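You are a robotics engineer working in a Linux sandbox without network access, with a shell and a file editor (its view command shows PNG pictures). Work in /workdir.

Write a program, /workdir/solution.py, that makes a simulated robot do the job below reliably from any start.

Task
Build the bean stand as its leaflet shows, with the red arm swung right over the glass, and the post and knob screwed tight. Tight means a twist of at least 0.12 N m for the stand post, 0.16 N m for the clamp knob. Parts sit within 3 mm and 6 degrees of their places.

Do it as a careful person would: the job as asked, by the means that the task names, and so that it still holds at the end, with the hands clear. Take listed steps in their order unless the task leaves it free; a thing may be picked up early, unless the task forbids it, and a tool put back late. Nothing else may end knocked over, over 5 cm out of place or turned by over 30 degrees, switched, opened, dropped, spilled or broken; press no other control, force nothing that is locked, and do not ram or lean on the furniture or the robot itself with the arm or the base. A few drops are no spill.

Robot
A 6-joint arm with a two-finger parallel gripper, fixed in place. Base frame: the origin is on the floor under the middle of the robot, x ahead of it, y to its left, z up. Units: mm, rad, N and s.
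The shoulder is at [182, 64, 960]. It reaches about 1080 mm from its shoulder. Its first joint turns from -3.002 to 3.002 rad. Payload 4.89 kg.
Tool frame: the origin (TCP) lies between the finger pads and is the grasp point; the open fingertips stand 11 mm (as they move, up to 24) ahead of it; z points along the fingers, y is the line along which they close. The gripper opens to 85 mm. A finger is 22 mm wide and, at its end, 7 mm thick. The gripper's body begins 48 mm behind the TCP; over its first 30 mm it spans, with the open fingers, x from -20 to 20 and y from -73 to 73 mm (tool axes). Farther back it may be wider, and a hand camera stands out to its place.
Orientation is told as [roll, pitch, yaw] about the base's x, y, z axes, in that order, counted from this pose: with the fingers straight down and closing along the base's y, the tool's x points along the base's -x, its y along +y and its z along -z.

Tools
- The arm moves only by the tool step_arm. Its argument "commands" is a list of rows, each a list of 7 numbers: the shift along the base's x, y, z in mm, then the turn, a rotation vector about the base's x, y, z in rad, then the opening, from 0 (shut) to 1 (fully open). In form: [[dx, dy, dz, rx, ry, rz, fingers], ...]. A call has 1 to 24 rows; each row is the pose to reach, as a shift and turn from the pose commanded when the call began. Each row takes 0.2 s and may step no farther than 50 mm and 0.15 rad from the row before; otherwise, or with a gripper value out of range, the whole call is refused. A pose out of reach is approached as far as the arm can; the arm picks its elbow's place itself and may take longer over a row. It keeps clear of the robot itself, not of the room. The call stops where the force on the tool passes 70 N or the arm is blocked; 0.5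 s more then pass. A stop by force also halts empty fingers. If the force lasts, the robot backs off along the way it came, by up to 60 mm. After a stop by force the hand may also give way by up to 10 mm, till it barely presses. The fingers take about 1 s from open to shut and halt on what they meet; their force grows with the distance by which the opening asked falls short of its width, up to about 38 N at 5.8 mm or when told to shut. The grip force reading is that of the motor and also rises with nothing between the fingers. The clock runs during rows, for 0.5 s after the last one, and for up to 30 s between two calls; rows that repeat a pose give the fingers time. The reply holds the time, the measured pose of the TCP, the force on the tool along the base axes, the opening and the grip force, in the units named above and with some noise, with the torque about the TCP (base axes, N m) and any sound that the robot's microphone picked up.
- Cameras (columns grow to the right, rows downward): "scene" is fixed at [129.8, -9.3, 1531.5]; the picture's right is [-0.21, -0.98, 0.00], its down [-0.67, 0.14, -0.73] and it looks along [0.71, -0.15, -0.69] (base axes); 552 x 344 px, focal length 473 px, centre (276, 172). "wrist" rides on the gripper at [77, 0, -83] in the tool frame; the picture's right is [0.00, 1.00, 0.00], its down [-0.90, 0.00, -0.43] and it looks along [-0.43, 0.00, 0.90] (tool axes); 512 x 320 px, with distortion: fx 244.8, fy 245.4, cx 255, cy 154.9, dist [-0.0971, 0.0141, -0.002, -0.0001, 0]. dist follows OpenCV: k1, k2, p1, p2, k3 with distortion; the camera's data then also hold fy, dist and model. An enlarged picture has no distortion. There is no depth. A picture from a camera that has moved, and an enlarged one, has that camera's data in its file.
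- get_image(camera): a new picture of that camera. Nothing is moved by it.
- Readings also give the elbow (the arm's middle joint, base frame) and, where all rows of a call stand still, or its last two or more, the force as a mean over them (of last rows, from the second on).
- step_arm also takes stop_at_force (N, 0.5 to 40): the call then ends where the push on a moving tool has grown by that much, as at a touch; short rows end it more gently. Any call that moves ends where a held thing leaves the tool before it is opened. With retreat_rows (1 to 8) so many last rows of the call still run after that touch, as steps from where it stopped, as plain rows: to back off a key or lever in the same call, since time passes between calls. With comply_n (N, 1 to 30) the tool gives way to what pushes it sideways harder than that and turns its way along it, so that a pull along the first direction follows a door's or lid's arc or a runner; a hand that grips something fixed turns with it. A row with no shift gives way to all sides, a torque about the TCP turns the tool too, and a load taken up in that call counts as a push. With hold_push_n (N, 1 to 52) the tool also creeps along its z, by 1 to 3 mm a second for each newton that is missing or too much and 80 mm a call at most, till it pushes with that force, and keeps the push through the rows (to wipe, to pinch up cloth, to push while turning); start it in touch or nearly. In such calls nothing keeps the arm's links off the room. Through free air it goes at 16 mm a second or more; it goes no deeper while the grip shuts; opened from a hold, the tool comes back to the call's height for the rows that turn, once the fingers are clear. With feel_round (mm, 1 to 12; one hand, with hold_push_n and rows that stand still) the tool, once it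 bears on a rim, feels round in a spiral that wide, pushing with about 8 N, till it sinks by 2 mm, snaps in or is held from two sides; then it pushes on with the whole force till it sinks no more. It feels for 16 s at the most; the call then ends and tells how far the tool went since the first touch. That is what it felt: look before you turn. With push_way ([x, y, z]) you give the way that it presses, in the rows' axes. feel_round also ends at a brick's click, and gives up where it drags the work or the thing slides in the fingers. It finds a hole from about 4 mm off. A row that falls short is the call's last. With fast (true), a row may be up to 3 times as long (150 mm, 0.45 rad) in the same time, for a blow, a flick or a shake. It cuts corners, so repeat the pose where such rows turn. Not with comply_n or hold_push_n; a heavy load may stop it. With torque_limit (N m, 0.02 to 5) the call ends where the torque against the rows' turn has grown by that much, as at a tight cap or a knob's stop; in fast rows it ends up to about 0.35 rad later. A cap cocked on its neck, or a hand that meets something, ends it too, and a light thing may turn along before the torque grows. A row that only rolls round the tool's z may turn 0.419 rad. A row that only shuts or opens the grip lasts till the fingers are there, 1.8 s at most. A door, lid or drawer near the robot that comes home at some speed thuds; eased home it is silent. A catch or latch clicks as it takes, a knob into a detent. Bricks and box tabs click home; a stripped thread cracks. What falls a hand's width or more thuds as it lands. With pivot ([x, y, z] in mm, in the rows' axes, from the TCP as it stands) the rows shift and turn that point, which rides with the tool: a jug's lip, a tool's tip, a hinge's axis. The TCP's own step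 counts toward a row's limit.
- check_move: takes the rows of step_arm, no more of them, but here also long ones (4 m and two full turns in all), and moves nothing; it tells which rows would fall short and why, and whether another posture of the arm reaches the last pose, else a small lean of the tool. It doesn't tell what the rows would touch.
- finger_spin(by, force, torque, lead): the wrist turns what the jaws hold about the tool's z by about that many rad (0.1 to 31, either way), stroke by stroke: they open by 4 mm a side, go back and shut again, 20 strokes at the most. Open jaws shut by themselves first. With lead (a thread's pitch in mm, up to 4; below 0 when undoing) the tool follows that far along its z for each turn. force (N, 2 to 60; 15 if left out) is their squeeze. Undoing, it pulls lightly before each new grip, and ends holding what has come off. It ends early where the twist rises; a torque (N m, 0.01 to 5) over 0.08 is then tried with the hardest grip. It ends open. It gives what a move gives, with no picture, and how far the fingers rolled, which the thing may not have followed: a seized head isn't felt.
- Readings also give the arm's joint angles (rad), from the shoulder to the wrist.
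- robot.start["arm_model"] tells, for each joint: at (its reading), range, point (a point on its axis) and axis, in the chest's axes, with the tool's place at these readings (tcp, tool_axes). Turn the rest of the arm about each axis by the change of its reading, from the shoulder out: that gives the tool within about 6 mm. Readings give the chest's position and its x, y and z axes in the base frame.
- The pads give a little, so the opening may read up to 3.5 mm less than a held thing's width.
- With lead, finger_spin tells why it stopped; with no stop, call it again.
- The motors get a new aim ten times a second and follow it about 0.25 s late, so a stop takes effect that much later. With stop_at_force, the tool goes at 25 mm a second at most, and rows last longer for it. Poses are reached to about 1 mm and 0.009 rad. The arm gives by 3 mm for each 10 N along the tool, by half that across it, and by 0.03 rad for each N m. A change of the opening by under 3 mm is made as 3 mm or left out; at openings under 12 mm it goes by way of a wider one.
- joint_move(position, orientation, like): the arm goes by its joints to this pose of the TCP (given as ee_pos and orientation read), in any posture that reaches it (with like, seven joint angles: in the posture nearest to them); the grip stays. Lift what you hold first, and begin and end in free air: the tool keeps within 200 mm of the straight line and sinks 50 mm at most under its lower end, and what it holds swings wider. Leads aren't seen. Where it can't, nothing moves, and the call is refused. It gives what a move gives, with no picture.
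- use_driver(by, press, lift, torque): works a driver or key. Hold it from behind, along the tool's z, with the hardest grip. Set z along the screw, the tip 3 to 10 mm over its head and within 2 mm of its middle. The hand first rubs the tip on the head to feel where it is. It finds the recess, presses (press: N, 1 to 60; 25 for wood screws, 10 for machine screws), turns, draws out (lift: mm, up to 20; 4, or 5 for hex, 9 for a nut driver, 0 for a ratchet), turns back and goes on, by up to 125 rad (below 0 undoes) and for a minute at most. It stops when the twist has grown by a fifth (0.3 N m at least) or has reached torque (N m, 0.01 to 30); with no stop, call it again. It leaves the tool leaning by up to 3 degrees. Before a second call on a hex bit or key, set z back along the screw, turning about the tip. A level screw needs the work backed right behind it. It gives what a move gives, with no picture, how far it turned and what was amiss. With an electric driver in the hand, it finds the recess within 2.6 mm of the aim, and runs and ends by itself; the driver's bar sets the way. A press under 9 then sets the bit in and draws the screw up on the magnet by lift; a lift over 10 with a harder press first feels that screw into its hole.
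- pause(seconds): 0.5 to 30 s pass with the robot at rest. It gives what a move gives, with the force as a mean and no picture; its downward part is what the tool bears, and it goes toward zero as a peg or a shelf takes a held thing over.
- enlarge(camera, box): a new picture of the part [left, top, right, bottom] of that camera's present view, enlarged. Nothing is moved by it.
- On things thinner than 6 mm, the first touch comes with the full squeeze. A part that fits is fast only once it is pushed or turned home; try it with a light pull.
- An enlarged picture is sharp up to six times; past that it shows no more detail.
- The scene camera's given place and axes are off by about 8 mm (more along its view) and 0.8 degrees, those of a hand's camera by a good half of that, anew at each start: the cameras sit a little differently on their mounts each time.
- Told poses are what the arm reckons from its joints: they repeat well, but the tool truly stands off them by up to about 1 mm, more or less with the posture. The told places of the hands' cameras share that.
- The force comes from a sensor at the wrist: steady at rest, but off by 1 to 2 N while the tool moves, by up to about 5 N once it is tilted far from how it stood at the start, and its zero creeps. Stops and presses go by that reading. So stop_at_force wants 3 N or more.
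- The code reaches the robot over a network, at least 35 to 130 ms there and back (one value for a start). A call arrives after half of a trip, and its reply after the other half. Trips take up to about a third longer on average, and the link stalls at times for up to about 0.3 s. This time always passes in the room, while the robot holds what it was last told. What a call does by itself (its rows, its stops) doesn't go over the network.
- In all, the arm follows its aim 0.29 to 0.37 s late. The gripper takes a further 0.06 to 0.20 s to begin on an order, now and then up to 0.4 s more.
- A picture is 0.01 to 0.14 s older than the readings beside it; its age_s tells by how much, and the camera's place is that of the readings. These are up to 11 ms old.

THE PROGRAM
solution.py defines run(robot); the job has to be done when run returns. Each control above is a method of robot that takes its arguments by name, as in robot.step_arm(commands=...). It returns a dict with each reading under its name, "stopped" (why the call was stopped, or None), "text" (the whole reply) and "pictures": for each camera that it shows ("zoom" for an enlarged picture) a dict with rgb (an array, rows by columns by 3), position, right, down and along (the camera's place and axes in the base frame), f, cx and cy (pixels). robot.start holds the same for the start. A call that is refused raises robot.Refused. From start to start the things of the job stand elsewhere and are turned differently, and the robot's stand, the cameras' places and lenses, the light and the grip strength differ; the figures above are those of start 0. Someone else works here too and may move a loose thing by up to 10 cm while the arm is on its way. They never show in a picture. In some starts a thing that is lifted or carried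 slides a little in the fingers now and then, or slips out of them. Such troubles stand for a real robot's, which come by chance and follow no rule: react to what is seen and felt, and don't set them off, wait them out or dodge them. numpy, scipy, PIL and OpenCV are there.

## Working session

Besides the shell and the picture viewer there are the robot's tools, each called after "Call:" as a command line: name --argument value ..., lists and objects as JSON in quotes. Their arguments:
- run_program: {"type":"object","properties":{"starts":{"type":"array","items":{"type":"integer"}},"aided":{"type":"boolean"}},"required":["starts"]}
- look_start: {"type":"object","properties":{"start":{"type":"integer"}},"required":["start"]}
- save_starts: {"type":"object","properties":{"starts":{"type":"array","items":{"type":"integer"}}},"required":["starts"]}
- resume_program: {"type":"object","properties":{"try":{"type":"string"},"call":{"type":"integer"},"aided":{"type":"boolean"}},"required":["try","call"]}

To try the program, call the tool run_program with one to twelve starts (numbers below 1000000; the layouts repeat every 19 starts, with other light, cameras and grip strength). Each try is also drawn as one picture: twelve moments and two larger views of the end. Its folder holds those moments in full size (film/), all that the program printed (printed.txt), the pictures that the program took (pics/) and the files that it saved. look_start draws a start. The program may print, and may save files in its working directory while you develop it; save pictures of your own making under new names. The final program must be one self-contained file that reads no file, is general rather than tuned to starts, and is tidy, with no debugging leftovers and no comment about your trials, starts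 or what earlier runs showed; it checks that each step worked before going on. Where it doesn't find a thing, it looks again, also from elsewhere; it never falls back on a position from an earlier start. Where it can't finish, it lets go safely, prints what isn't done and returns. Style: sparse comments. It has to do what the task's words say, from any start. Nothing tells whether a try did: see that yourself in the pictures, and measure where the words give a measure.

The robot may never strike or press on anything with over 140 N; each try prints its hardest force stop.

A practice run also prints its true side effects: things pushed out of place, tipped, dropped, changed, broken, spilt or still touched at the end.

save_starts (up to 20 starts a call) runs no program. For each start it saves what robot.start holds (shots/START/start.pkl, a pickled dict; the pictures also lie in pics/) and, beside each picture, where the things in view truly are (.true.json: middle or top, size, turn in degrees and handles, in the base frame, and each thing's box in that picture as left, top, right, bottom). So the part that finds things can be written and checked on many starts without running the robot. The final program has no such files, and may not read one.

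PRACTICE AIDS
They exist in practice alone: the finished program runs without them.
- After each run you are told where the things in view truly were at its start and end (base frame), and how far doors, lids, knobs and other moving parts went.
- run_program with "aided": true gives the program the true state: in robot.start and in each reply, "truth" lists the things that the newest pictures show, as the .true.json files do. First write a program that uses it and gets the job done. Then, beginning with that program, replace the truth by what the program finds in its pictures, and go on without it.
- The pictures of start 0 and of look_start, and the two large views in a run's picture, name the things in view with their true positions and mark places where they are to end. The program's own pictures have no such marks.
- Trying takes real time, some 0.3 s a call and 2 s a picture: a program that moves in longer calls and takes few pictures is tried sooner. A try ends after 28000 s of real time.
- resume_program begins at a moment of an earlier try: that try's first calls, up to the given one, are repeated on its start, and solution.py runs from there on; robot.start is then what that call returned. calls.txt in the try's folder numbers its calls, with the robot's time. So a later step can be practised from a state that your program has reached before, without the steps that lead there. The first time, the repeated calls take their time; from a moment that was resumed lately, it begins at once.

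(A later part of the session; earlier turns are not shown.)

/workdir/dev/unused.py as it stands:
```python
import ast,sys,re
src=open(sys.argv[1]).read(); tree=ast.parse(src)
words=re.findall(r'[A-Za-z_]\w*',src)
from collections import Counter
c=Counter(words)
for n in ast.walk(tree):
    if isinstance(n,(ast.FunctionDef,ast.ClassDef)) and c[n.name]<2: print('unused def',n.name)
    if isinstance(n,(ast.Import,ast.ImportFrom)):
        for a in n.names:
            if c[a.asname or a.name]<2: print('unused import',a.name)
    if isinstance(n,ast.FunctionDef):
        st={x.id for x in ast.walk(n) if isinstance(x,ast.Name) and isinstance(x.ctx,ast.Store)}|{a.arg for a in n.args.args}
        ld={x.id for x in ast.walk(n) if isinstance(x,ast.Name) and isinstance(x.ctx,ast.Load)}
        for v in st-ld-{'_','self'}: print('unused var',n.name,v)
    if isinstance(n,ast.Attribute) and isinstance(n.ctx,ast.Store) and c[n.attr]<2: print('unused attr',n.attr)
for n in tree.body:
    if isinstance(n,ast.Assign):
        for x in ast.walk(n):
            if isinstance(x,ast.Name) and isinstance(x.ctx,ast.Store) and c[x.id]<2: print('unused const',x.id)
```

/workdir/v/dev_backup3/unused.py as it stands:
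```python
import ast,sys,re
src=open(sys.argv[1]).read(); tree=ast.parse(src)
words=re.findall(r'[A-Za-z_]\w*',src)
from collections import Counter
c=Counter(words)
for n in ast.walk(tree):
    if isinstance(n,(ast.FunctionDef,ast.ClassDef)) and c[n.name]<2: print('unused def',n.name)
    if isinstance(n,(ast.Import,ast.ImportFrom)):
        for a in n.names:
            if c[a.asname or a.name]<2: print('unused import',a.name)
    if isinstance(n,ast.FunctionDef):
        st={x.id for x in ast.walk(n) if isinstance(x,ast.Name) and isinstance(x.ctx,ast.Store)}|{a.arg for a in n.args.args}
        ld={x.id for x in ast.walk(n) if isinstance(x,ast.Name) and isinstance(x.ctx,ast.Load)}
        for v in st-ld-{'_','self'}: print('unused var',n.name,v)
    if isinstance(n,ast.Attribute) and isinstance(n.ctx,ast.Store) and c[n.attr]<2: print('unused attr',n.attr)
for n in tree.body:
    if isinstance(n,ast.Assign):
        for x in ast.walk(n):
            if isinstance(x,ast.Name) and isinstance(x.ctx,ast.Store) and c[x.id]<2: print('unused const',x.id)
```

```bash
cd /workdir && python3 dev/final.py /tmp/fin.py; awk 'length>120' /tmp/fin.py; python3 dev/unused.py /tmp/fin.py; wc /tmp/fin.py; ls dev; cat dev/mk.sh; cat dev/final.py
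```

```text
            self.frames[name] = home if apart(frame.at, home.at) < 20 else upright([*frame.at[:2], self.bench], frame.yaw)
unused def __matmul__
unused var edges eye
  2009  11785 101346 /tmp/fin.py
aided_main.py
cmp27.py
debug.py
drop_main.py
ed.py
exp1.py
final.py
grid.py
lib.py
main.py
mini.py
mk.sh
notes.py
nudge_main.py
old_job.py
p1_head.py
p2_shapes.py
p3_vision.py
p4_find.py
p5_motion.py
p6_scene.py
p7_job.py
resume_main.py
sum.sh
survey_main.py
t1.py
t10.py
t11.py
t12.py
t13.py
t14.py
t15.py
t16.py
t17.py
t18.py
t19.py
t2.py
t20.py
t21.py
t22.py
t23.py
t24.py
t25.py
t26.py
t27.py
t28.py
t29.py
t3.py
t4.py
t5.py
t6.py
t7.py
t8.py
t9.py
unused.py
cd /workdir; cat dev/p[0-9]_*.py dev/debug.py dev/${1:-main}.py > solution.py; python3 -m py_compile solution.py
import glob,re,sys
out=[]
for f in sorted(glob.glob('/workdir/dev/p[0-9]_*.py')):
    for l in open(f):
        if re.match(r'\s*(log|note|keep_close)\(',l): continue
        out.append(l)
s=''.join(out)
s=re.sub(r'\n+(# -{20,})',r'\n\n\n\1',s).rstrip()+'\n'
open(sys.argv[1] if len(sys.argv)>1 else '/workdir/solution.py','w').write(s)
```

```bash
cd /workdir && sed -n 1,520p /tmp/fin.py
```

```text
"""Builds the bean stand: cradle, glass, post, sleeve, arm, knob, hopper, rod and cover."""
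from contextlib import suppress
from copy import copy
from dataclasses import dataclass, field
from functools import partial
from itertools import product

import cv2
import numpy as np
from scipy import ndimage
from scipy.spatial import ConvexHull, Delaunay, cKDTree
from scipy.spatial.transform import Rotation

UP = np.array([0.0, 0.0, 1.0])
FINGERS_DOWN = np.diag([-1.0, 1.0, -1.0])
FULL_OPENING = 85.0

# The wrist camera on its mount: place, and the picture's right, down and along, in tool axes.
LENS_AT = np.array([77.0, 0.0, -84.0])
LENS_AXES = np.array([[0.0, 1.0, 0.0], [-0.9028, 0.0, -0.43], [-0.43, 0.0, 0.9028]])


class Trouble(Exception):
    """A step did not work out."""


class NoWay(Trouble):
    """A part is out of reach, or hemmed in."""


class Unseen(Trouble):
    """A part is out of the camera's view."""


class Dropped(Trouble):
    """The held part has left the fingers."""


def spin(rotvec):
    return Rotation.from_rotvec(rotvec).as_matrix()


def unit(v):
    return v / np.maximum(np.linalg.norm(v, axis=-1, keepdims=True), 1e-9)


def heading(angle):
    return np.array([np.cos(angle), np.sin(angle), 0.0])


def wrap(angle):
    return (angle + np.pi) % (2 * np.pi) - np.pi


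def apart(a, b):
    """Horizontal distance."""
    return np.linalg.norm(np.asarray(a)[..., :2] - np.asarray(b)[..., :2], axis=-1)


def combinations(*ticks):
    return np.stack(np.meshgrid(*ticks, indexing="ij"), -1).reshape(-1, len(ticks)).astype(float)


def circle(radius, height=0.0, count=24):
    angle = (np.arange(count) + 0.5) * 2 * np.pi / count
    return np.stack([radius * np.cos(angle), radius * np.sin(angle), np.full(count, height)], -1)


@dataclass
class Frame:
    """A place and three axes (columns)."""
    at: np.ndarray
    axes: np.ndarray = field(default_factory=lambda: np.eye(3))

    def outer(self, points):
        return np.asarray(points) @ self.axes.T + self.at

    def inner(self, points):
        return (np.asarray(points) - self.at) @ self.axes

    def __matmul__(self, other):
        return Frame(self.outer(other.at), self.axes @ other.axes)

    def inverse(self):
        return Frame(-self.at @ self.axes, self.axes.T)

    @property
    def yaw(self):
        return np.arctan2(self.axes[1, 0], self.axes[0, 0])


def upright(at, yaw=0.0):
    return Frame(np.array(at, float), spin(UP * yaw))


def leaning(frame):
    return np.arccos(np.clip(frame.axes[2, 2], -1, 1))


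def stands(frame):
    return leaning(frame) < 0.2


def tool_frame(pose):
    """A pose is x, y, z, yaw and the tilt about the line along which the fingers close."""
    return Frame(np.array(pose[:3], float), spin(UP * pose[3]) @ spin([0, pose[4], 0]) @ FINGERS_DOWN)


def tip_reach(opening):
    """How far the fingertips stand ahead of the TCP."""
    return np.sqrt(57.0 ** 2 - (opening / 2 - 5.5) ** 2) - 32.4


# ---------------------------------------------------------------- shapes of the parts

class Turned:
    """A round body: its (radius, height) section, the corners that show as circles, and rolled rims."""

    GRAIN = 4.0

    def __init__(self, section, circles, x=0.0, skip=None, beads=()):
        self.section, self.circles, self.skip, self.beads = np.array(section, float), circles, skip, beads
        self.centre = np.array([x, 0.0, 0.0])
        self.radius, self.height = self.section.max(0)
        size = np.ceil(self.section.max(0) * self.GRAIN).astype(int) + 4
        solid = np.zeros(size[::-1], np.uint8)
        cv2.fillPoly(solid, [np.round(self.section * self.GRAIN).astype(np.int32)], 1)
        self.solid = cv2.erode(solid, np.ones((3, 3), np.uint8)).astype(bool)

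    def holds(self, points):
        row = np.round(points[..., 2] * self.GRAIN).astype(int)
        col = np.round(apart(points, self.centre) * self.GRAIN).astype(int)
        rows, cols = self.solid.shape
        return self.solid[np.clip(row, 0, rows - 1), np.minimum(col, cols - 1)] & (row > 0)

    def edges(self, eye):
        """Points and tangents of the circles and of the outline seen from the eye."""
        points, tangents = [], []
        for radius, height in self.circles:
            ring = circle(radius, height, int(24 + 2.4 * radius))
            if self.skip:
                ring = ring[~self.skip(ring)]
            points.append(ring + self.centre)
            tangents.append(unit(np.cross(UP, ring)))
        view = eye - self.centre
        for radius, height, thickness in self.beads:
            ring = circle(radius, height, int(24 + 2.4 * radius))
            along = unit(np.cross(UP, ring))
            for side in (-0.5, 0.5):
                points.append(ring + self.centre + side * thickness * unit(np.cross(along, view - ring)))
                tangents.append(along)
        for (r0, h0), (r1, h1) in zip(self.section[:-1], self.section[1:]):
            if h1 - h0 < 5 or r0 == 0:
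                continue
            cosine = (r0 + (r1 - r0) / (h1 - h0) * (view[2] - h0)) / max(np.hypot(*view[:2]), 1e-6)
            if abs(cosine) > 0.8:
                continue
            for side in (-1, 1):
                out = heading(np.arctan2(view[1], view[0]) + side * np.arccos(cosine))
                foot, top = out * r0 + UP * h0, out * r1 + UP * h1
                line = np.linspace(foot, top, int((h1 - h0) / 2.5) + 3)[1:-1]
                points.append(line + self.centre)
                tangents.append(np.tile(unit(top - foot), (len(line), 1)))
        return np.vstack(points), np.vstack(tangents)

    def falls(self):
        """The frames in which the body can lie on a level top, other than upright."""
        rows, columns = np.nonzero(self.solid)
        centre = np.array([0, np.average(rows, weights=columns) / self.GRAIN])
        hull = ConvexHull(np.vstack([self.section, self.section * [-1, 1]]))
        frames = []
        for (out, up, offset), (a, b) in zip(hull.equations, hull.points[hull.simplices]):
            lean = np.arctan2(abs(out), -up)
            side = np.linalg.norm(b - a)
            if out > -1e-6 and lean > 0.5 and side > 13 and -5 < (centre - a) @ (b - a) / side < side + 5:
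                frames.append(Frame(np.array([-centre[1] * np.sin(lean), 0, -offset]), spin([0, lean, 0])))
        return frames

    def skin(self):
        """Points all over the surface."""
        sides = zip(self.section, np.roll(self.section, -1, axis=0))
        steps = [step for a, b in sides if a[0] + b[0] > 0
                 for step in np.linspace(a, b, int(np.linalg.norm(b - a) / 2.5) + 1, endpoint=False)]
        return np.vstack([circle(r, h, int(2 + 2.6 * r)) for r, h in steps]) + self.centre


class Slab:
    """A box that lies on z = 0, with the edges of its top that are of use."""

    def __init__(self, x0, x1, half_width, height, ends):
        self.low, self.high = np.array([x0, -half_width, 0.0]), np.array([x1, half_width, height])
        self.height = height
        corners = np.array([[x0, -half_width, height], [x1, -half_width, height],
                            [x1, half_width, height], [x0, half_width, height]], float)
        sides = [(corners[i], corners[(i + 1) % 4]) for i in range(0, 4, 1 if ends else 2)]
        lines = [np.linspace(a, b, 20)[2:-2] for a, b in sides]
        self.points = np.vstack(lines)
        self.tangents = np.vstack([np.tile(unit(line[-1] - line[0]), (len(line), 1)) for line in lines])

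    def holds(self, points):
        return np.all((points > self.low + 0.3) & (points < self.high - 0.3), axis=-1)

    def edges(self, eye):
        return self.points, self.tangents

    def skin(self):
        x, y = (np.linspace(self.low[i], self.high[i], int((self.high[i] - self.low[i]) / 2.5) + 2) for i in (0, 1))
        return combinations(x, y, [0, self.height])


class Shape:
    """sunk: how much of its foot may be hidden in the rack."""

    def __init__(self, paint, *bodies, clear=False, sunk=0.0):
        self.paint, self.bodies, self.clear, self.sunk = paint, bodies, clear, sunk
        self.round = len(bodies) == 1
        self.height = max(body.height for body in bodies)
        self.skin = np.vstack([body.skin() for body in bodies])
        self.spots = self.skin[np.linspace(0, len(self.skin) - 1, 150).astype(int)]
        self.middle = (self.skin.min(0) + self.skin.max(0)) / 2
        self.length = np.ptp(self.skin, axis=0).max()
        self.falls = bodies[0].falls() if self.round else []

    def hides(self, points, eye):
        steps = np.concatenate([np.arange(0.7, 8, 0.7), np.arange(8, 110, 2.0), np.arange(110, 220, 5.0)])
        rays = points[:, None] + unit(eye - points)[:, None] * steps[:, None]
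        return np.any([body.holds(rays).any(1) for body in self.bodies], axis=0)

    def edges(self, eye):
        points, tangents = (np.vstack(x) for x in zip(*(body.edges(eye) for body in self.bodies)))
        seen = np.ones(len(points), bool) if self.clear else ~self.hides(points, eye)
        return points[seen], tangents[seen]


SPAN = 100.0  # from the post's axis to the glass's
PLATE_TOP = 14.0
SHAPES = {
    "base": Shape(
        "slate",
        Turned([(29.9, 0), (33.3, 0), (33.3, 18.7), (31, 18.7), (29.9, 17.6)], [(33.3, 18.7), (29.9, 17.6)], x=SPAN),
        Turned([(0, 13), (3.9, 13), (3.9, 22.1), (3, 23.2), (0, 23.2)], [(3, 23.2), (3.9, 22.1)]),
        Slab(-40, 150, 50, PLATE_TOP, ends=True)),
    "cradle": Shape(
        "blue",
        Turned([(0, 0), (28.9, 0), (28.9, 24), (26.3, 24), (25.55, 23.3), (25.55, 3), (0, 3)],
               [(28.9, 24), (25.55, 23.3), (28.8, 0.6)])),
    "glass": Shape(
        "pale",
        Turned([(0, 0), (23.5, 0), (27.6, 63.5), (29, 65), (28.2, 66), (0, 66)], [(26.8, 63.8), (23.35, 0)],
               beads=[(28.15, 65.05, 1.9)]),
        clear=True),
    "post": Shape(
        "steel",
        Turned([(0, 0), (9.95, 0), (9.95, 70.8), (6, 70.8), (6, 119.8), (3.9, 121), (3.9, 131), (3, 132.2), (0, 132.2)],
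               [(9.95, 0), (9.95, 11.1), (9.95, 12.25), (9.95, 70.6), (6, 119.8), (3, 132.2)]),
        sunk=32),
    "sleeve": Shape(
        "black",
        Turned([(6.45, 0), (10.9, 0), (10.9, 30), (7.3, 30), (6.45, 29.2)], [(10.9, 30), (6.45, 29.2), (10.9, 0.4)])),
    "arm": Shape(
        "red",
        Turned([(6.4, 0), (12.95, 0), (12.95, 22), (6.4, 22)], [(12.95, 22), (6.4, 22)]),
        Turned([(13.1, 0), (18.95, 0), (18.95, 14), (14.1, 14), (13.1, 13)], [(18.95, 14), (13.1, 13)],
               x=SPAN, skip=lambda p: (p[:, 0] < -15) & (np.abs(p[:, 1]) < 8)),
        Slab(11, 82, 7, 14, ends=False)),
    "knob": Shape(
        "black",
        Turned([(0, 0), (8, 0), (8, 4.3), (17.7, 4.3), (17.7, 19.4), (15.7, 21.3), (0, 21.3)],
               [(15.7, 21.3), (17.6, 19.4), (17.7, 4.3), (8, 0)])),
    "hopper": Shape(
        "white",
        Turned([(8, 0), (12.5, 0), (12.5, 30), (17, 30), (17, 34), (28, 50.4), (28, 85), (24.6, 85), (24.6, 51),
                (13, 34), (8, 34)], [(27.95, 85), (24.6, 84.8), (28, 50.4), (17, 30), (12.5, 0)])),
    "rod": Shape(
        "yellow",
        Turned([(0, 0), (7.7, 0), (7.7, 11.8), (11.5, 11.8), (11.5, 15.8), (6, 15.8), (6, 103.3), (4.3, 105), (0, 105)],
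               [(11.5, 15.8), (11.4, 11.8), (6, 103.3), (4.3, 105)])),
    "cover": Shape(
        "red",
        Turned([(6.85, 0), (23.5, 0), (23.5, 6.2), (28.45, 6.2), (28.45, 10.1), (11.8, 10.1), (11.8, 24), (6.85, 24)],
               [(28.45, 10.1), (28.4, 6.2), (11.8, 24), (6.85, 24), (23.5, 0), (6.85, 0)])),
}


# ---------------------------------------------------------------- pictures

EDGE_NOISE = 0.5


class Mount:
    """Where the wrist camera truly sits, against its told place: a shift and a turn in its own axes."""

    def __init__(self):
        self.error = np.zeros(6)

    def true(self, told):
        return told @ Frame(self.error[:3], spin(self.error[3:]))


class Picture:
    def __init__(self, data, mount, blocks):
        """blocks: boxes in tool axes that hide what lies behind them."""
        self.mount, self.blocks = mount, blocks
        self.rgb = np.asarray(data["rgb"], np.uint8)
        self.size = np.array(self.rgb.shape[1::-1])
        self.focal = np.array([data["f"], data.get("fy", data["f"])], float)
        self.centre = np.array([data["cx"], data["cy"]], float)
        self.dist = data.get("dist")
        axes = np.array([data["right"], data["down"], data["along"]], float).T
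        self.told = Frame(np.array(data["position"], float), Rotation.from_matrix(axes).as_matrix())
        self.tool = self.told @ Frame(LENS_AT, Rotation.from_matrix(LENS_AXES.T).as_matrix()).inverse()
        self.smooth = cv2.GaussianBlur(np.float32(self.rgb), (0, 0), 0.6 if self.dist is not None else 1.0)
        self.fields = {}
        self.heed = None

    @property
    def lens(self):
        return self.mount.true(self.told)

    def pixels(self, points, lens=None):
        q = (lens or self.lens).inner(points)
        xy = np.clip(q[..., :2] / np.maximum(q[..., 2:], 1.0), -1.7, 1.7)
        if self.dist is not None:
            k1, k2, p1, p2, k3 = self.dist
            x, y = xy[..., 0], xy[..., 1]
            r2 = x * x + y * y
            radial = 1 + r2 * (k1 + r2 * (k2 + r2 * k3))
            xy = np.stack([x * radial + 2 * p1 * x * y + p2 * (r2 + 2 * x * x),
                           y * radial + p1 * (r2 + 2 * y * y) + 2 * p2 * x * y], -1)
        return xy * self.focal + self.centre

    def scale(self, point):
        """Pixels to a millimetre at that point."""
        return self.focal[0] / max(self.lens.inner(point)[2], 1.0)

    def shows(self, points, margin=3):
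        """Which points lie in the picture and are not hidden by the fingers."""
        uv = self.pixels(points)
        inside = np.all((uv > margin) & (uv < self.size - 1 - margin), axis=-1)
        eye = self.tool.inner(self.lens.at)
        ray = self.tool.inner(points) - eye
        inside &= self.lens.inner(points)[..., 2] > 20
        for low, high in self.blocks:
            with np.errstate(divide="ignore", invalid="ignore"):
                a, b = (low - eye) / ray, (high - eye) / ray
            inside &= np.minimum(a, b).max(-1) > np.minimum(np.maximum(a, b).min(-1), 1.0)
        return inside

    def edge_field(self, blur):
        """The colour gradient's outer product, levelled so that faint and strong edges count much alike."""
        blur = max(round(blur * 4) / 4, 0.5)
        if blur not in self.fields:
            light = cv2.blur(self.smooth.mean(2), (9, 9))[..., None] + 60
            dx, dy = (cv2.Sobel(self.smooth, -1, *way, scale=0.125) / light for way in ((1, 0), (0, 1)))
            product = np.stack([(dx * dx).sum(2), (dx * dy).sum(2), (dy * dy).sum(2)], -1)
            product /= (product[..., 0] + product[..., 2])[..., None] + 0.035 ** 2
            self.fields[blur] = cv2.GaussianBlur(product, (0, 0), blur)
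        return self.fields[blur]

    def changed_since(self, earlier):
        """The same picture, but heeded only where it differs from an earlier one of the same view."""
        ahead = self.lens.outer(combinations([-250, 0, 250], [-150, 0, 150], 450))
        warp = cv2.estimateAffine2D(earlier.pixels(ahead), self.pixels(ahead))[0]
        then = cv2.warpAffine(earlier.smooth, warp, self.smooth.shape[1::-1], borderMode=cv2.BORDER_REPLICATE)
        now, then = np.log(self.smooth + 30), np.log(then + 30)
        now -= np.median(now - then, axis=(0, 1))
        near = np.ones((5, 5))
        beyond = np.maximum(now - cv2.dilate(then, near), cv2.erode(then, near) - now).max(2)
        picture = copy(self)
        picture.heed = cv2.blur(cv2.dilate(np.float32(cv2.blur(beyond, (3, 3)) > 0.02), near), (5, 5))
        return picture

    def colours(self, uv, image=None):
        flat = uv.reshape(-1, uv.shape[-2], 2).astype(np.float32)
        image = self.smooth if image is None else image
        found = cv2.remap(image, flat, None, cv2.INTER_LINEAR, borderMode=cv2.BORDER_REPLICATE)
        return found.reshape(uv.shape[:-1] + image.shape[2:])


def hand_blocks(opening):
    """Boxes in tool axes that enclose the fingers, their links and the palm."""
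    half, tip = opening / 2, tip_reach(opening)
    blocks = [([-21, -45, -110], [21, 45, -46])]
    for x, y0, y1, z0, z1 in [(12, half - 0.5, half + 16, tip - 40, tip + 1.5),
                              (21, half / 2 - 3, half + 34, -100, tip - 45),
                              (17, half - 6, half + 30, tip - 50, tip - 33)]:
        blocks += [([-x, y0, z0], [x, y1, z1]), ([-x, -y1, z0], [x, -y0, z1])]
    return [(np.array(low, float), np.array(high, float)) for low, high in blocks]


@dataclass
class Match:
    """Points of a part's edges, and where a picture shows them."""
    picture: Picture
    points: np.ndarray
    found: np.ndarray
    normals: np.ndarray
    weights: np.ndarray

    def misses(self, frame, lens=None):
        """How far, in mm, the edges of a part at that frame lie from those seen."""
        off = self.picture.pixels(frame.outer(self.points), lens) - self.found
        return (off * self.normals).sum(1) / self.picture.scale(frame.at)

    def borne_out(self, frame):
        """How well, from 0 to 1, each point of a part at that frame lies on an edge seen."""
        return self.weights * (np.abs(self.misses(frame)) < max(0.3, 0.7 / self.picture.scale(frame.at)))

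    def stretches_seen(self, frame):
        """The same for stretches of the picture, so that edges that fall on one another count once."""
        cells = np.round(self.picture.pixels(frame.outer(self.points)) / (3 * self.picture.scale(frame.at)))
        index = np.unique(cells, axis=0, return_inverse=True)[1].ravel()
        return np.bincount(index, self.borne_out(frame)) / np.bincount(index)


def outline(picture, shape, frame, others=()):
    """The edges of a part that the picture can show: points in the part, pixels and their normals."""
    eye = picture.lens.at
    points, tangents = shape.edges(frame.inner(eye))
    world = frame.outer(points)
    keep = picture.shows(world)
    for other, where in others:
        keep &= ~other.hides(where.inner(world), where.inner(eye))
    points, tangents = points[keep], tangents[keep]
    uv = picture.pixels(frame.outer(points))
    along = unit(picture.pixels(frame.outer(points + 0.2 * tangents)) - uv)
    return points, uv, along[:, ::-1] * [1, -1]


def edge_profiles(picture, uv, normals, reach):
    """The contrast across each edge point, at half-pixel steps to either side."""
    steps = np.arange(-np.ceil(reach) - 0.5, np.ceil(reach) + 0.6, 0.5)
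    across = uv[:, None] + normals[:, None] * steps[:, None]
    side = normals[:, None, ::-1] * [1, -1]
    values = sum(picture.colours(across + side * k) for k in (-1.5, 0.0, 1.5)) / 3
    slope = np.linalg.norm(values[:, 2:] - values[:, :-2], axis=-1)
    return steps[1:-1], slope / (values.mean((1, 2))[:, None] + 60)


def match_edges(picture, shape, frame, reach_mm, others=()):
    points, uv, normals = outline(picture, shape, frame, others)
    if len(points) < 12:
        raise Unseen("the part is out of view")
    reach = max(reach_mm * picture.scale(frame.at), 1.5)
    steps, contrast = edge_profiles(picture, uv, normals, reach)
    before, here, after = contrast[:, :-2], contrast[:, 1:-1], contrast[:, 2:]
    merit = np.where((here >= before) & (here > after), np.minimum(here, 0.15), 0)
    merit = merit * np.exp(-1.5 * (steps[1:-1] / reach) ** 2)
    best = (np.arange(len(points)), merit.argmax(1))
    bend = np.minimum(before[best] - 2 * here[best] + after[best], -1e-9)
    offset = steps[1:-1][best[1]] + np.clip(0.25 * (before[best] - after[best]) / bend, -0.5, 0.5)
    weights = np.clip((here[best] - 0.012) / 0.035, 0, 1) * (merit[best] > 0)
    return Match(picture, points, uv + normals * offset[:, None], normals, weights)


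def moved(frame, change, axes=np.eye(3)):
    """The frame shifted and turned about its own origin, both given in those axes."""
    return Frame(frame.at + axes @ change[:3], spin(axes @ change[3:]) @ frame.axes)


def edge_support(picture, uv, normals, blur):
    """How strongly, from 0 to 1, the picture shows an edge at those pixels and across those normals."""
    xx, xy, yy = np.moveaxis(picture.colours(uv, picture.edge_field(blur)), -1, 0)
    nx, ny = normals[..., 0], normals[..., 1]
    return np.maximum((xx - yy) * (nx * nx - ny * ny) + 4 * xy * nx * ny, 0)


def search(picture, shape, frame, changes, step, others=(), pivot=None, costs=0.0):
    """The frame, after that one of the changes (shift and turn, in the pivot's axes) that suits the picture best."""
    points, _, normals = outline(picture, shape, frame, others)
    if len(points) < 12:
        raise Unseen("the part is out of view")
    pivot = pivot or Frame(frame.at)
    points = pivot.inner(frame.outer(points))
    support = []
    for batch in np.array_split(changes, len(changes) // 200 + 1):
        uv = picture.pixels(pivot.outer(points @ spin(batch[:, 3:]).transpose(0, 2, 1) + batch[:, None, :3]))
        support.extend(edge_support(picture, uv, normals, 0.6 * step * picture.scale(frame.at)).mean(1))
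    best = changes[np.argmax(np.array(support) - costs)]
    return pivot @ Frame(best[:3], spin(best[3:])) @ pivot.inverse() @ frame


def slide_onto(picture, shape, frame, reach_mm, others=(), lifts=0):
    """The level shift within reach, after one of the lifts, that lays the part's edges best on the picture's."""
    coarse = max(reach_mm / 12, 0.7)
    for reach, step, ups in ((reach_mm, coarse, lifts), (1.07 * coarse, coarse / 2.8, 0)):
        ticks = np.arange(-reach, reach + 0.01, step)
        frame = search(picture, shape, frame, combinations(ticks, ticks, ups, 0, 0, 0), step, others)
    return frame


def robust_solve(misses, x, weights, softness, rounds):
    """Gauss-Newton that discounts misses beyond the softness; x is in units of its own doubt."""
    for _ in range(rounds):
        miss = misses(x)
        slopes = np.array([misses(x + d) - miss for d in 0.01 * np.eye(len(x))]).T / 0.01
        w = weights / (1 + (miss / softness) ** 2) ** 2 / EDGE_NOISE ** 2
        x = x - np.linalg.solve(slopes.T @ (slopes * w[:, None]) + np.eye(len(x)), slopes.T @ (w * miss) + x)
    return x


def fit_part(pictures, shape, frame, doubt, reaches=(1.5, 0.8, 0.5), axes=np.eye(3), others=()):
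    """Fits a part's frame to pictures. doubt: how far it may be off in each of its six ways.

    Returns the frame, the share of its edges that the pictures bear out, and the matches.
    """
    doubt = np.array(doubt, float)
    free = np.flatnonzero(doubt)

    def at(x):
        change = np.zeros(6)
        change[free] = x * doubt[free]
        return moved(frame, change, axes)

    x = np.zeros(len(free))
    for reach in reaches:
        matches = [match_edges(p, shape, at(x), reach, others) for p in pictures]
        weights = np.concatenate([m.weights for m in matches])
        x = robust_solve(lambda y: np.concatenate([m.misses(at(y)) for m in matches]), x, weights, 0.6 * reach, 3)
    return at(x), float(np.concatenate([m.borne_out(at(x)) for m in matches]).mean()), matches
```

```bash
cd /workdir && sed -n 521,1020p /tmp/fin.py
```

```text
def calibrate(mount, sightings, bench):
    """Finds the camera's mounting error and the bench's height from round parts seen from many poses.

    sightings: for each part, its shape, rough frame and pictures. Returns the height and the scatter.
    """
    places = [frame.at[:2].copy() for _, frame, _ in sightings]
    for slide, reaches in ((36.0, (2.5, 1.5, 0.8)), (12.0, (1.5, 0.8)), (2.0, (0.8, 0.5))):
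        found = []
        for index, (shape, _, pictures) in enumerate(sightings):
            for picture in pictures:
                with suppress(Trouble):
                    frame = slide_onto(picture, shape, upright([*places[index], bench]), slide)
                    _, share, (match,) = fit_part([picture], shape, frame, [2, 2, min(slide, 9), 0, 0, 0], reaches)
                    if share > 0.45:
                        found.append((index, match))
        if len(found) < 6:
            raise Trouble("too few sightings to calibrate the camera")

        doubt = np.array([5.0] * 3 + [0.01] * 3 + [10.0] * (1 + 2 * len(places)))
        start = np.concatenate([np.zeros(6), [bench], *places])

        def misses(x):
            values = start + x * doubt
            mount.error = values[:6]
            frames = [upright([*xy, values[6]]) for xy in values[7:].reshape(-1, 2)]
            return np.concatenate([match.misses(frames[index]) for index, match in found])

        x = np.concatenate([mount.error, np.zeros(len(doubt) - 6)]) / doubt
        weights = np.concatenate([match.weights for _, match in found])
        for softness in (slide * 2, slide / 2, 1.0, 0.6):
            x = robust_solve(misses, x, weights, softness, 2)
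        scatter = float(np.median(np.abs(misses(x))[weights > 0.5]))
        values = start + x * doubt
        bench, places = values[6], list(values[7:].reshape(-1, 2))
    return bench, scatter


# ---------------------------------------------------------------- finding the parts

# Ranges of lightness, red over green and blue over green, as logarithms against the bench's colour.
PAINTS = {
    "red": [(-1.3, 0.2), (0.5, 2.0), (-0.2, 0.35)],
    "blue": [(-1.4, 0.0), (-0.6, -0.12), (0.33, 1.3)],
    "yellow": [(-1.2, 0.2), (0.05, 0.33), (-2.2, -0.7)],
    "slate": [(-1.1, -0.3), (-0.2, -0.04), (0.06, 0.3)],
    "black": [(-3.0, -0.4), (-0.08, 0.06), (-0.06, 0.1)],
    "pale": [(-0.35, 0.6), (-0.08, 0.06), (-0.06, 0.1)],
    "white": [(-0.7, 0.8), (-0.08, 0.08), (-0.1, 0.08)],
    "steel": [(-0.6, 0.8), (-0.08, 0.2), (-0.3, 0.08)],
}


def paint_matches(picture, uv, white, paints):
    """For each paint, how well, from 0 to 1, these pixels suit it."""
    red, green, blue = np.moveaxis(np.log(picture.colours(uv) / white + 0.05), -1, 0)
    values = (red + green + blue) / 3, red - green, blue - green
    heed = 1 if picture.heed is None else picture.colours(uv, picture.heed)
    for paint in paints:
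        miss = sum((np.maximum(np.maximum(low - value, value - high), 0) / give) ** 2
                   for value, (low, high), give in zip(values, PAINTS[paint], (0.15, 0.06, 0.06)))
        yield heed / (1 + miss)


class Overview:
    """Pictures laid over one another level by level, as if seen from straight above.

    Its layers: the edges that run in each of several ways, the paints, upright edges, and the weights.
    """

    CELL, LEVEL, WAYS, BORDER = 2.0, 4.0, 8, 80
    ONE, ZERO = 120, 64  # how the layers' values are kept as bytes
    WALLS, WEIGHT = -2, -1

    def __init__(self, pictures, bench, white, low, high):
        self.bench, self.low = bench, np.array(low, float)
        self.size = np.ceil((high - self.low) / self.CELL).astype(int)
        ticks = [np.arange(count + 2 * self.BORDER) for count in self.size]
        self.cells = combinations(*ticks).reshape(len(ticks[0]), -1, 2).astype(np.float32)
        self.sheets = [self.flatten(picture, white) for picture in pictures]
        self.layers, self.weights = {}, {}

    def flatten(self, picture, white):
        """The picture's layers as cast on the bench."""
        eye = picture.lens.at
        grain = (eye[2] - self.bench) / 280
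        ticks = np.arange(-100, 101) * 4 * grain
        ground = combinations(eye[0] + ticks, eye[1] + ticks, self.bench).reshape(len(ticks), -1, 3)
        weight = picture.shows(ground) * np.maximum(unit(eye - ground)[..., 2] - 0.5, 0) * 2 / grain
        column, row, columns, rows = cv2.boundingRect((weight > 0).astype(np.uint8))

        def finer(values):
            return cv2.resize(values[row:row + rows, column:column + columns].astype(np.float32), None, fx=4, fy=4)

        uv = finer(picture.pixels(ground))
        flat = picture.colours(uv)
        light = cv2.blur(flat.mean(2), (9, 9))[..., None] + 60
        dx, dy = (cv2.Sobel(flat, -1, *way, scale=0.125) / light for way in ((0, 1), (1, 0)))
        xx, xy, yy = (dx * dx).sum(2), (dx * dy).sum(2), (dy * dy).sum(2)

        def edges(x, y):
            along = ((yy - xx) * (x * x - y * y) - 4 * xy * x * y) / (xx + yy + 0.03 ** 2)
            return cv2.GaussianBlur(np.maximum(along, 0).astype(np.float32), (0, 0), 1.0)

        ways = [edges(*heading(way * np.pi / self.WAYS)[:2]) for way in range(self.WAYS)]
        clutter = cv2.GaussianBlur(np.mean(ways, axis=0), (0, 0), 6)
        walls = edges(*np.moveaxis(unit(finer(ground - eye)[..., :2]), -1, 0))
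        layers = [*(way - clutter for way in ways), *paint_matches(picture, uv, white, PAINTS), walls - clutter, 1]
        weight = cv2.erode(finer(weight), np.ones((7, 7)))
        layers = [np.clip(layer * weight * self.ONE + self.ZERO + 0.5, 0, 255).astype(np.uint8) for layer in layers]
        return eye, ground[row, column, :2] - 1.5 * grain, grain, layers

    def overlay(self, level, index, radius=0):
        """With a radius: the lesser of the values that far to the left and right, as each picture sees it."""
        total = np.full(self.cells.shape[:2], -self.ZERO * len(self.sheets), np.int16)
        for eye, corner, grain, layers in self.sheets:
            spread = (eye[2] - self.bench) / max(eye[2] - self.bench - level * self.LEVEL, 20)
            foot = (eye[:2] - self.low) / self.CELL + self.BORDER
            scale = self.CELL * spread / grain
            x, y = (eye[:2] - corner) / grain - foot * scale
            sheet = cv2.warpAffine(layers[index], np.array([[scale, 0, y], [0, scale, x]]), self.cells.shape[1::-1],
                                   flags=cv2.INTER_LINEAR | cv2.WARP_INVERSE_MAP, borderValue=self.ZERO)
            if radius:
                side = unit(self.cells - foot.astype(np.float32)) * np.float32([1, -1]) * (radius / self.CELL)
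                sheet = np.minimum(*(cv2.remap(sheet, self.cells[..., ::-1] + way, None, cv2.INTER_LINEAR,
                                               borderValue=self.ZERO) for way in (side, -side)))
            total += sheet
        return total

    def layer(self, level, index, radius=0):
        if level not in self.weights:
            self.weights[level] = self.overlay(level, self.WEIGHT) + self.ONE // 10
        if (level, index, radius) not in self.layers:
            mean = self.overlay(level, index, radius) * np.float32(self.ONE) / self.weights[level]
            self.layers[level, index, radius] = np.clip(np.rint(mean), -127, 127).astype(np.int8)
        return self.layers[level, index, radius]

    def gather(self, points, kinds):
        """The mean over these points of their layers, for every place to which they could be shifted."""
        cells = np.round(points / [self.CELL, self.CELL, self.LEVEL]).astype(int) + [self.BORDER, self.BORDER, 0]
        total = np.zeros(self.size, np.int16)
        for (x, y, level), kind in zip(cells, kinds):
            total += self.layer(level, *kind)[x:x + self.size[0], y:y + self.size[1]]
        return total / np.float32(self.ONE * len(points))

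    def likely_frames(self, shape, rest, taken, count):
        """The places, away from the points taken, at which a part that rests so suits the pictures best."""
        eye = rest.inner(UP * 3000 + [30, 20, 0])
        points, tangents = shape.edges(eye)
        chosen = np.linspace(0, len(points) - 1, 70).astype(int)
        points, tangents = rest.outer(points[chosen]), tangents[chosen] @ rest.axes.T
        spots = rest.outer(shape.spots[~shape.hides(shape.spots, eye)][::2])
        paint = [(self.WAYS + list(PAINTS).index(shape.paint),)] * len(spots)
        standing = shape.round and abs(rest.axes[2, 2]) > 0.99
        walls = 0
        if standing and shape.height > 60:
            heights = np.linspace(0.3, 0.85, 4) * shape.height
            radii = [int(round(apart(shape.skin[np.abs(shape.skin[:, 2] - h) < 2], UP).max())) for h in heights]
            walls = self.gather(rest.outer(np.outer(heights, UP)), [(self.WALLS, r) for r in radii])
        best, turn = np.zeros(self.size), np.zeros(self.size)
        for yaw in [0.0] if standing else np.arange(72) * np.pi / 36:
            ways = np.round((np.arctan2(tangents[:, 1], tangents[:, 0]) + yaw) / np.pi * self.WAYS).astype(int)
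            turned = upright([0, 0, 0], yaw)
            edges = self.gather(turned.outer(points), zip(ways % self.WAYS))
            score = (edges + walls) * self.gather(turned.outer(spots), paint)
            turn[score > best] = yaw
            best = np.maximum(best, score)
        peaks = np.argwhere((best == ndimage.maximum_filter(best, 11)) & (best > 0.02))
        frames, least = [], 0
        for peak in peaks[np.argsort(-best[tuple(peaks.T)])]:
            if len(frames) == count or best[tuple(peak)] < least:
                break
            frame = upright([*(self.low + peak * self.CELL), self.bench], turn[tuple(peak)]) @ rest
            if np.mean(taken.query(frame.outer(shape.spots))[0] < 4) < 0.2:
                frames.append(frame)
                least = least or 0.5 * best[tuple(peak)]
        return frames


def edge_merit(picture, uv, normals, blur):
    """For each set of pixels, by how much more the picture's edges run with the part's than across them."""
    along, across = (edge_support(picture, uv, way, blur).mean(1) for way in (normals, normals[:, ::-1] * [1, -1]))
    return along - across


def best_shift(pictures, shape, frame, shifts, blur):
    """The merit and the frame after that one of the shifts that suits the pictures best."""
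    merit = np.zeros(len(shifts))
    for picture in pictures:
        points, _, normals = outline(picture, shape, frame)
        few = slice(None, None, len(points) // 100 + 1)
        if len(points) > 20:
            uv = picture.pixels(frame.outer(points[few]) + shifts[:, None])
            merit += edge_merit(picture, uv, normals[few], blur * picture.scale(frame.outer(shape.middle)))
    return merit.max(), Frame(frame.at + shifts[merit.argmax()], frame.axes)


def prop_up(pictures, shape, frame, bench):
    """The frame, leaned and shifted in ever smaller steps for as long as that suits the pictures better."""
    for angle in (0.4, 0.4, 0.2, 0.2, 0.1, 0.1, 0.05):
        middle, ticks = Frame(frame.outer(shape.middle)), np.linspace(-30, 30, 9) * angle
        shifts, options = combinations(ticks, ticks, ticks[1:-1]), []
        for axis in [*circle(1, 0, 8), UP, -UP, 0 * UP]:
            turned = middle @ Frame(np.zeros(3), spin(axis * angle)) @ middle.inverse() @ frame
            turned.at[2] += max(bench - turned.outer(shape.spots)[:, 2].min(), 0)
            possible = shifts[shifts[:, 2] > bench - 3 - turned.outer(shape.spots)[:, 2].min()]
            options.append(best_shift(pictures, shape, turned, possible, max(4 * angle, 0.8)))
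        frame = max(options, key=lambda option: option[0])[1]
    return frame


def scour(pictures, shape, rest, place, reach):
    """The frames, within reach of that place, at which a part that rests so suits the pictures best."""
    ticks = np.arange(-reach, reach + 1, 2.5)
    shifts, found = combinations(ticks, ticks, 0), []
    count = 1 if shape.round and abs(rest.axes[2, 2]) > 0.99 else int(0.8 * shape.length)
    for yaw in np.arange(count) * 2 * np.pi / count:
        frame = upright(place, yaw) @ rest
        frame.at[:2] += (place - frame.outer(shape.middle))[:2]
        found.append(best_shift(pictures, shape, frame, shifts, 1.2))
    frames = []
    for _, frame in sorted(found, key=lambda option: -option[0]):
        if all(np.trace(frame.axes.T @ other.axes) < 2.7 for other in frames):
            frames.append(frame)
    return frames[:3]


def judge(pictures, shape, frame, white, others=(), reach=4.0, lift=0.0):
    """How well, from 0 to 1, the best pictures bear out a part near that frame, and where they have it."""
    worth = [p.shows(frame.outer(shape.spots)).mean() ** 2 * p.scale(frame.at) for p in pictures]
    views = []
    for picture in [pictures[i] for i in np.argsort(worth)[::-1][:5] if worth[i] > 0.4 * max(worth)]:
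        points, _, normals = outline(picture, shape, frame, others)
        spots = frame.outer(shape.spots[~shape.hides(shape.spots, frame.inner(picture.lens.at))])
        spots = spots[picture.shows(spots)]
        few = np.flatnonzero(points[:, 2] >= shape.sunk * stands(frame))[::len(points) // 150 + 1]
        if len(few) > 20 and len(spots) > 5:
            paint, = paint_matches(picture, picture.pixels(spots), white, [shape.paint])
            views.append((picture, points[few], normals[few], paint.mean()))
    if not views:
        return 0.0, frame
    for step in (reach / 2, reach / 5):
        ticks = np.arange(-2, 3) * step
        turns = [0] if shape.round and abs(frame.axes[2, 2]) > 0.99 else ticks / shape.length * 1.5
        changes = combinations(ticks, ticks, np.unique(ticks[::2] * lift / reach), 0, 0, turns)
        middle = Frame(frame.outer(shape.middle))
        score = 0
        for picture, points, normals, paint in views:
            points = middle.inner(frame.outer(points)) @ spin(changes[:, 3:]).transpose(0, 2, 1) + changes[:, None, :3]
            uv = picture.pixels(middle.outer(points))
            score = score + edge_merit(picture, uv, normals, 0.6 * step * picture.scale(frame.at)) * paint / len(views)
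        frame = moved(middle, changes[score.argmax()]) @ middle.inverse() @ frame
    return float(score.max()), frame


def stereo_points(left, right, contrast):
    """Points on whatever two pictures, taken side by side, both show with at least that contrast."""
    baseline = right.lens.at - left.lens.at
    down = unit(np.cross(left.lens.axes[:, 2] + right.lens.axes[:, 2], baseline))
    axes = np.array([unit(baseline), down, np.cross(unit(baseline), down)])
    focal, most = left.focal[0], 160
    rays = combinations(np.arange(-170, 170), np.arange(-300 - most, 300), focal).reshape(340, -1, 3)
    rays = rays[..., [1, 0, 2]] / focal @ axes
    gain = 160 / np.percentile(left.rgb, 80)
    views = [np.clip(p.colours(p.pixels(p.lens.at + 300 * rays), p.rgb) * gain, 0, 255).astype(np.uint8)
             for p in (left, right)]
    matcher = cv2.StereoSGBM_create(0, most, 5, P1=600, P2=2400, disp12MaxDiff=1, uniquenessRatio=10,
                                    speckleWindowSize=80, speckleRange=1)
    shift = matcher.compute(*views)[::2, ::2] / 16
    texture = cv2.blur(np.abs(cv2.Sobel(views[0], cv2.CV_32F, 1, 0, scale=0.125)).max(2), (3, 3))[::2, ::2]
    near = (shift > 12) & (texture >= contrast)
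    points = left.lens.at + rays[::2, ::2][near] * (focal * np.linalg.norm(baseline) / shift[near])[:, None]
    return points[left.shows(points, 4) & right.shows(points, 4)]


def surfaces(rows, known, contrast):
    """The points on which two or more pairs of pictures agree, but for those on the known points."""
    clouds = []
    for left, right in (pair for row in rows for pair in zip(row, row[1:])):
        points = stereo_points(left, right, contrast)
        for picture in (left, right):
            points = points[cKDTree(picture.pixels(known)).query(picture.pixels(points), distance_upper_bound=5)[0] > 5]
        clouds.append(np.unique(np.round(points / 3), axis=0) * 3)
    points = np.vstack(clouds)
    votes = sum(cKDTree(cloud).query(points, distance_upper_bound=6)[0] < 6 for cloud in clouds)
    return points[votes > 1]


def bench_look(points, pictures):
    """The height and the colour of the largest level surface."""
    counts, heights = np.histogram(points[:, 2], np.arange(300.5, 1100, 3))
    level = points[np.abs(points[:, 2] - heights[np.convolve(counts, [1, 2, 1], "same").argmax()] - 1.5) < 8][::20]
    colours = np.vstack([p.colours(p.pixels(level)[None])[0][p.shows(level)] for p in pictures])
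    return float(np.mean(level[:, 2])), np.median(colours, axis=0)


def slope_beyond(points):
    """More points up the plane on which these lie: a leaning leaflet rises past what the pictures show of it."""
    chosen = points
    for _ in range(3):
        normal = np.linalg.eigh(np.cov(chosen.T))[1][:, 0]
        off = np.abs((points - chosen.mean(0)) @ normal)
        chosen = points[off <= max(np.percentile(off, 70), 25)]
    uphill = unit(UP - normal * normal[2])
    return np.vstack([chosen + uphill * distance for distance in np.arange(20, 260, 20)])


# ---------------------------------------------------------------- the arm and the room

class Linkage:
    """The arm's reach, from its model."""

    def __init__(self, start):
        model = start["arm_model"]
        point = np.array(model["point"]) + start["chest position"]
        axis = np.array(model["axis"])
        tcp = np.array(model["tcp"]) + start["chest position"]

        def gap(i, j):
            return np.linalg.norm(np.cross(point[j] - point[i], axis[i]))

        self.pivot = np.array([*point[0][:2], point[1][2]])
        self.length = gap(1, 3) + gap(3, 4)
        self.sideways = (point[6] - point[0]) @ axis[1]
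        self.wrist = abs((point[6] - point[4]) @ axis[5])
        self.hand = abs((tcp - point[5]) @ axis[6])
        self.roll_limit = min(np.abs(model["range"][6]))

    def bearing(self, point):
        """The first joint's angle with the wrist over that point."""
        out = np.asarray(point)[:2] - self.pivot[:2]
        return np.arctan2(out[1], out[0]) - np.arcsin(min(self.sideways / np.hypot(*out), 1.0))

    def spare(self, pose):
        """The length left before the elbow is straight; below zero the pose is not to be had."""
        tool = tool_frame(pose)
        centre = tool.outer([0, 0, -self.hand])
        bearing = self.bearing(centre)
        across = heading(bearing + np.pi / 2)
        link = unit(np.cross(across, tool.axes[:, 2]))
        out = centre + self.wrist * link - self.pivot
        stretch = np.linalg.norm(out - (out @ across) * across)
        roll = np.arctan2(np.cross(across, tool.axes[:, 1]) @ tool.axes[:, 2], across @ tool.axes[:, 1])
        roll = bearing - pose[3] + wrap(roll - bearing + pose[3])
        if abs(roll) > self.roll_limit - 0.1 or stretch < 0.4 * self.length:
            return -1.0
        return self.length - 3.0 - stretch

    def drawn_in(self, pose, by):
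        return pose - [*(unit(pose[:2] - self.pivot[:2]) * by), 0, 0, 0]

    def within_reach(self, pose):
        """The pose, drawn in toward the robot as far as the reach demands."""
        for _ in range(4):
            spare = self.spare(pose)
            if spare >= 0:
                break
            pose = self.drawn_in(pose, 0.5 - 1.1 * spare)
        return pose


def hand_points(opening):
    """Points on the outside of the gripper, its camera and the wrist, in tool axes."""
    half, tip = opening / 2, tip_reach(opening)
    boxes = [(-20, 20, 0, 72, -100, -60), (-20, 20, 0, 45, -60, -48),
             (-20, 20, half, min(half + 42, 75), -60, tip - 55), (-16, 16, half, half + 31, tip - 55, tip - 38),
             (-11, 11, half, half + 14, tip - 38, tip - 7), (-11, 11, half, half + 7, tip - 7, tip),
             (64, 104, 0, 23, -122, -85), (38, 64, 0, 15, -130, -108), (-58, -34, 0, 19, -125, -84)]
    points = [circle(radius, z) for radius, z in ((38, -100), (40, -140), (42, -180), (60, -200), (60, -290))]
    for box in boxes:
        ticks = [np.linspace(a, b, int((b - a) / 9) + 2) for a, b in np.reshape(box, (3, 2))]
        block = np.stack(np.meshgrid(*ticks, indexing="ij"), -1)
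        outer = np.ones(block.shape[:3], bool)
        outer[1:-1, 1:-1, :-1] = False
        points += [block[outer], block[outer] * [1, -1, 1]]
    return np.vstack(points)


class Relief:
    """The height of whatever stands on the bench, grown by several margins."""

    CELL, CORNER, CELLS = 2.0, np.array([100.0, -800.0]), (600, 800)
    MARGINS = (0, 3, 6, 10, 15, 22)

    def __init__(self, tops, bench):
        self.bench = bench
        height = np.full(self.CELLS, -1e3, np.float32)
        np.maximum.at(height, self.cells(tops), tops[:, 2])
        self.grown = []
        for margin in self.MARGINS:
            size = 2 * int(np.ceil(margin / self.CELL)) + 3
            disc = cv2.getStructuringElement(cv2.MORPH_ELLIPSE, (size, size))
            self.grown.append(np.maximum(cv2.dilate(height, disc) + 0.7 * margin, bench + 1))

    def cells(self, points):
        index = np.round((points[:, :2] - self.CORNER) / self.CELL).astype(int)
        return tuple(np.clip(index, 0, np.array(self.CELLS) - 1).T)

    def clearance(self, points):
        """The widest margin that all the points keep; below zero, they would strike something."""
        cells = self.cells(points)
        room = -1
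        for margin, grown in zip(self.MARGINS, self.grown):
            if np.any(points[:, 2] < grown[cells]):
                break
            room = margin
        return room

    def crowding(self, points):
        """The share, over all margins, of the points that do not keep them."""
        return np.mean([points[:, 2] < grown[self.cells(points)] for grown in self.grown])

    def rise(self, points):
        """How far the points have to be raised to keep the widest margin."""
        return float(np.max(np.maximum(self.grown[-1][self.cells(points)], self.bench + 12) - points[:, 2]))


class Hand:
    """Moves the tool through absolute poses, and keeps track of the pose that was commanded."""

    def __init__(self, robot):
        self.robot, self.linkage = robot, Linkage(robot.start)
        self.reading = robot.start
        self.order = self.opening / FULL_OPENING
        self.pose = np.zeros(5)
        self.adopt()

    @property
    def opening(self):
        return min(float(self.reading["grip_width"]), FULL_OPENING)

    @property
    def measured(self):
        turn = Rotation.from_euler("xyz", self.reading["orientation"]).as_matrix()
        return Frame(np.array(self.reading["ee_pos"], float), turn @ FINGERS_DOWN)

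    def adopt(self):
        """Takes the measured pose for the commanded one."""
        self.aim = self.measured
        _, tilt, yaw = self.reading["orientation"]
        joints = self.reading["joint angles"]
        near = joints[0] - joints[-1]
        self.pose = np.array([*self.aim.at, near + wrap(yaw - near), tilt])

    def follow(self, poses, **options):
        """Runs through the poses, one to a row. Returns whether the last was reached unhindered."""
        for first in range(0, len(poses), 22):
            part = poses[first:first + 22]
            rows = []
            for pose in part:
                frame = tool_frame(pose)
                turn = Rotation.from_matrix(frame.axes @ self.aim.axes.T).as_rotvec()
                rows.append([*map(float, frame.at - self.aim.at), *map(float, turn), float(self.order)])
            self.reading = self.robot.step_arm(commands=rows, **options)
            self.pose, self.aim = np.array(part[-1]), tool_frame(part[-1])
            text = self.reading["text"]
            if self.reading["stopped"] or "stopped in row" in text or "out of reach" in text:
                self.adopt()
                if "left the tool" in text:
                    raise Dropped("the part slipped out of the fingers")
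                return False
        return True

    def line(self, start, end, step, turn=0.125):
        """Poses from start to end, eased at both ends and at most step mm and turn rad apart."""
        way = np.asarray(end, float) - start
        rows = max(np.linalg.norm(way[:3]) / step, np.hypot(*way[3:]) / turn)
        count = int(np.ceil(rows + 1.5)) if rows > 1 else 1
        pace = np.minimum(np.minimum(np.arange(1, count + 1), np.arange(count, 0, -1)) / 2, 1.0)
        pace = pace if pace.sum() >= rows else np.ones(count)
        return list(start + np.outer(np.cumsum(pace) / pace.sum(), way))

    def go(self, *stops, step=40.0, **options):
        poses = [self.pose]
        for stop in stops:
            if not np.allclose(poses[-1], stop, atol=1e-3):
                poses += self.line(poses[-1], stop, step)
        return self.follow(poses[1:] + poses[-1:], **options)

    def raised(self, height):
        return self.pose + [0, 0, height, 0, 0]

    def climb(self, height):
        """Goes straight up to that height, as far as the reach lets it."""
        top = self.raised(max(height - self.pose[2], 0))
        self.follow([self.linkage.within_reach(pose) for pose in self.line(self.pose, top, 25.0)])

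    def grip(self, opening):
        self.order = float(np.clip(opening / FULL_OPENING, 0, 1))
        self.follow([self.pose] * 3)


# ---------------------------------------------------------------- what stands where

PLAINEST_FIRST = ("base", "hopper", "cradle", "cover", "arm", "knob", "sleeve", "rod", "glass", "post")
SURE = 0.5  # the share of a part's edges that leaves no doubt of it
FOOT_HEIGHTS = {"hopper": [0.0, 6.0], "rod": [24.0, 0.0], "post": [3.0]}  # of the parts that may stand in the rack
```

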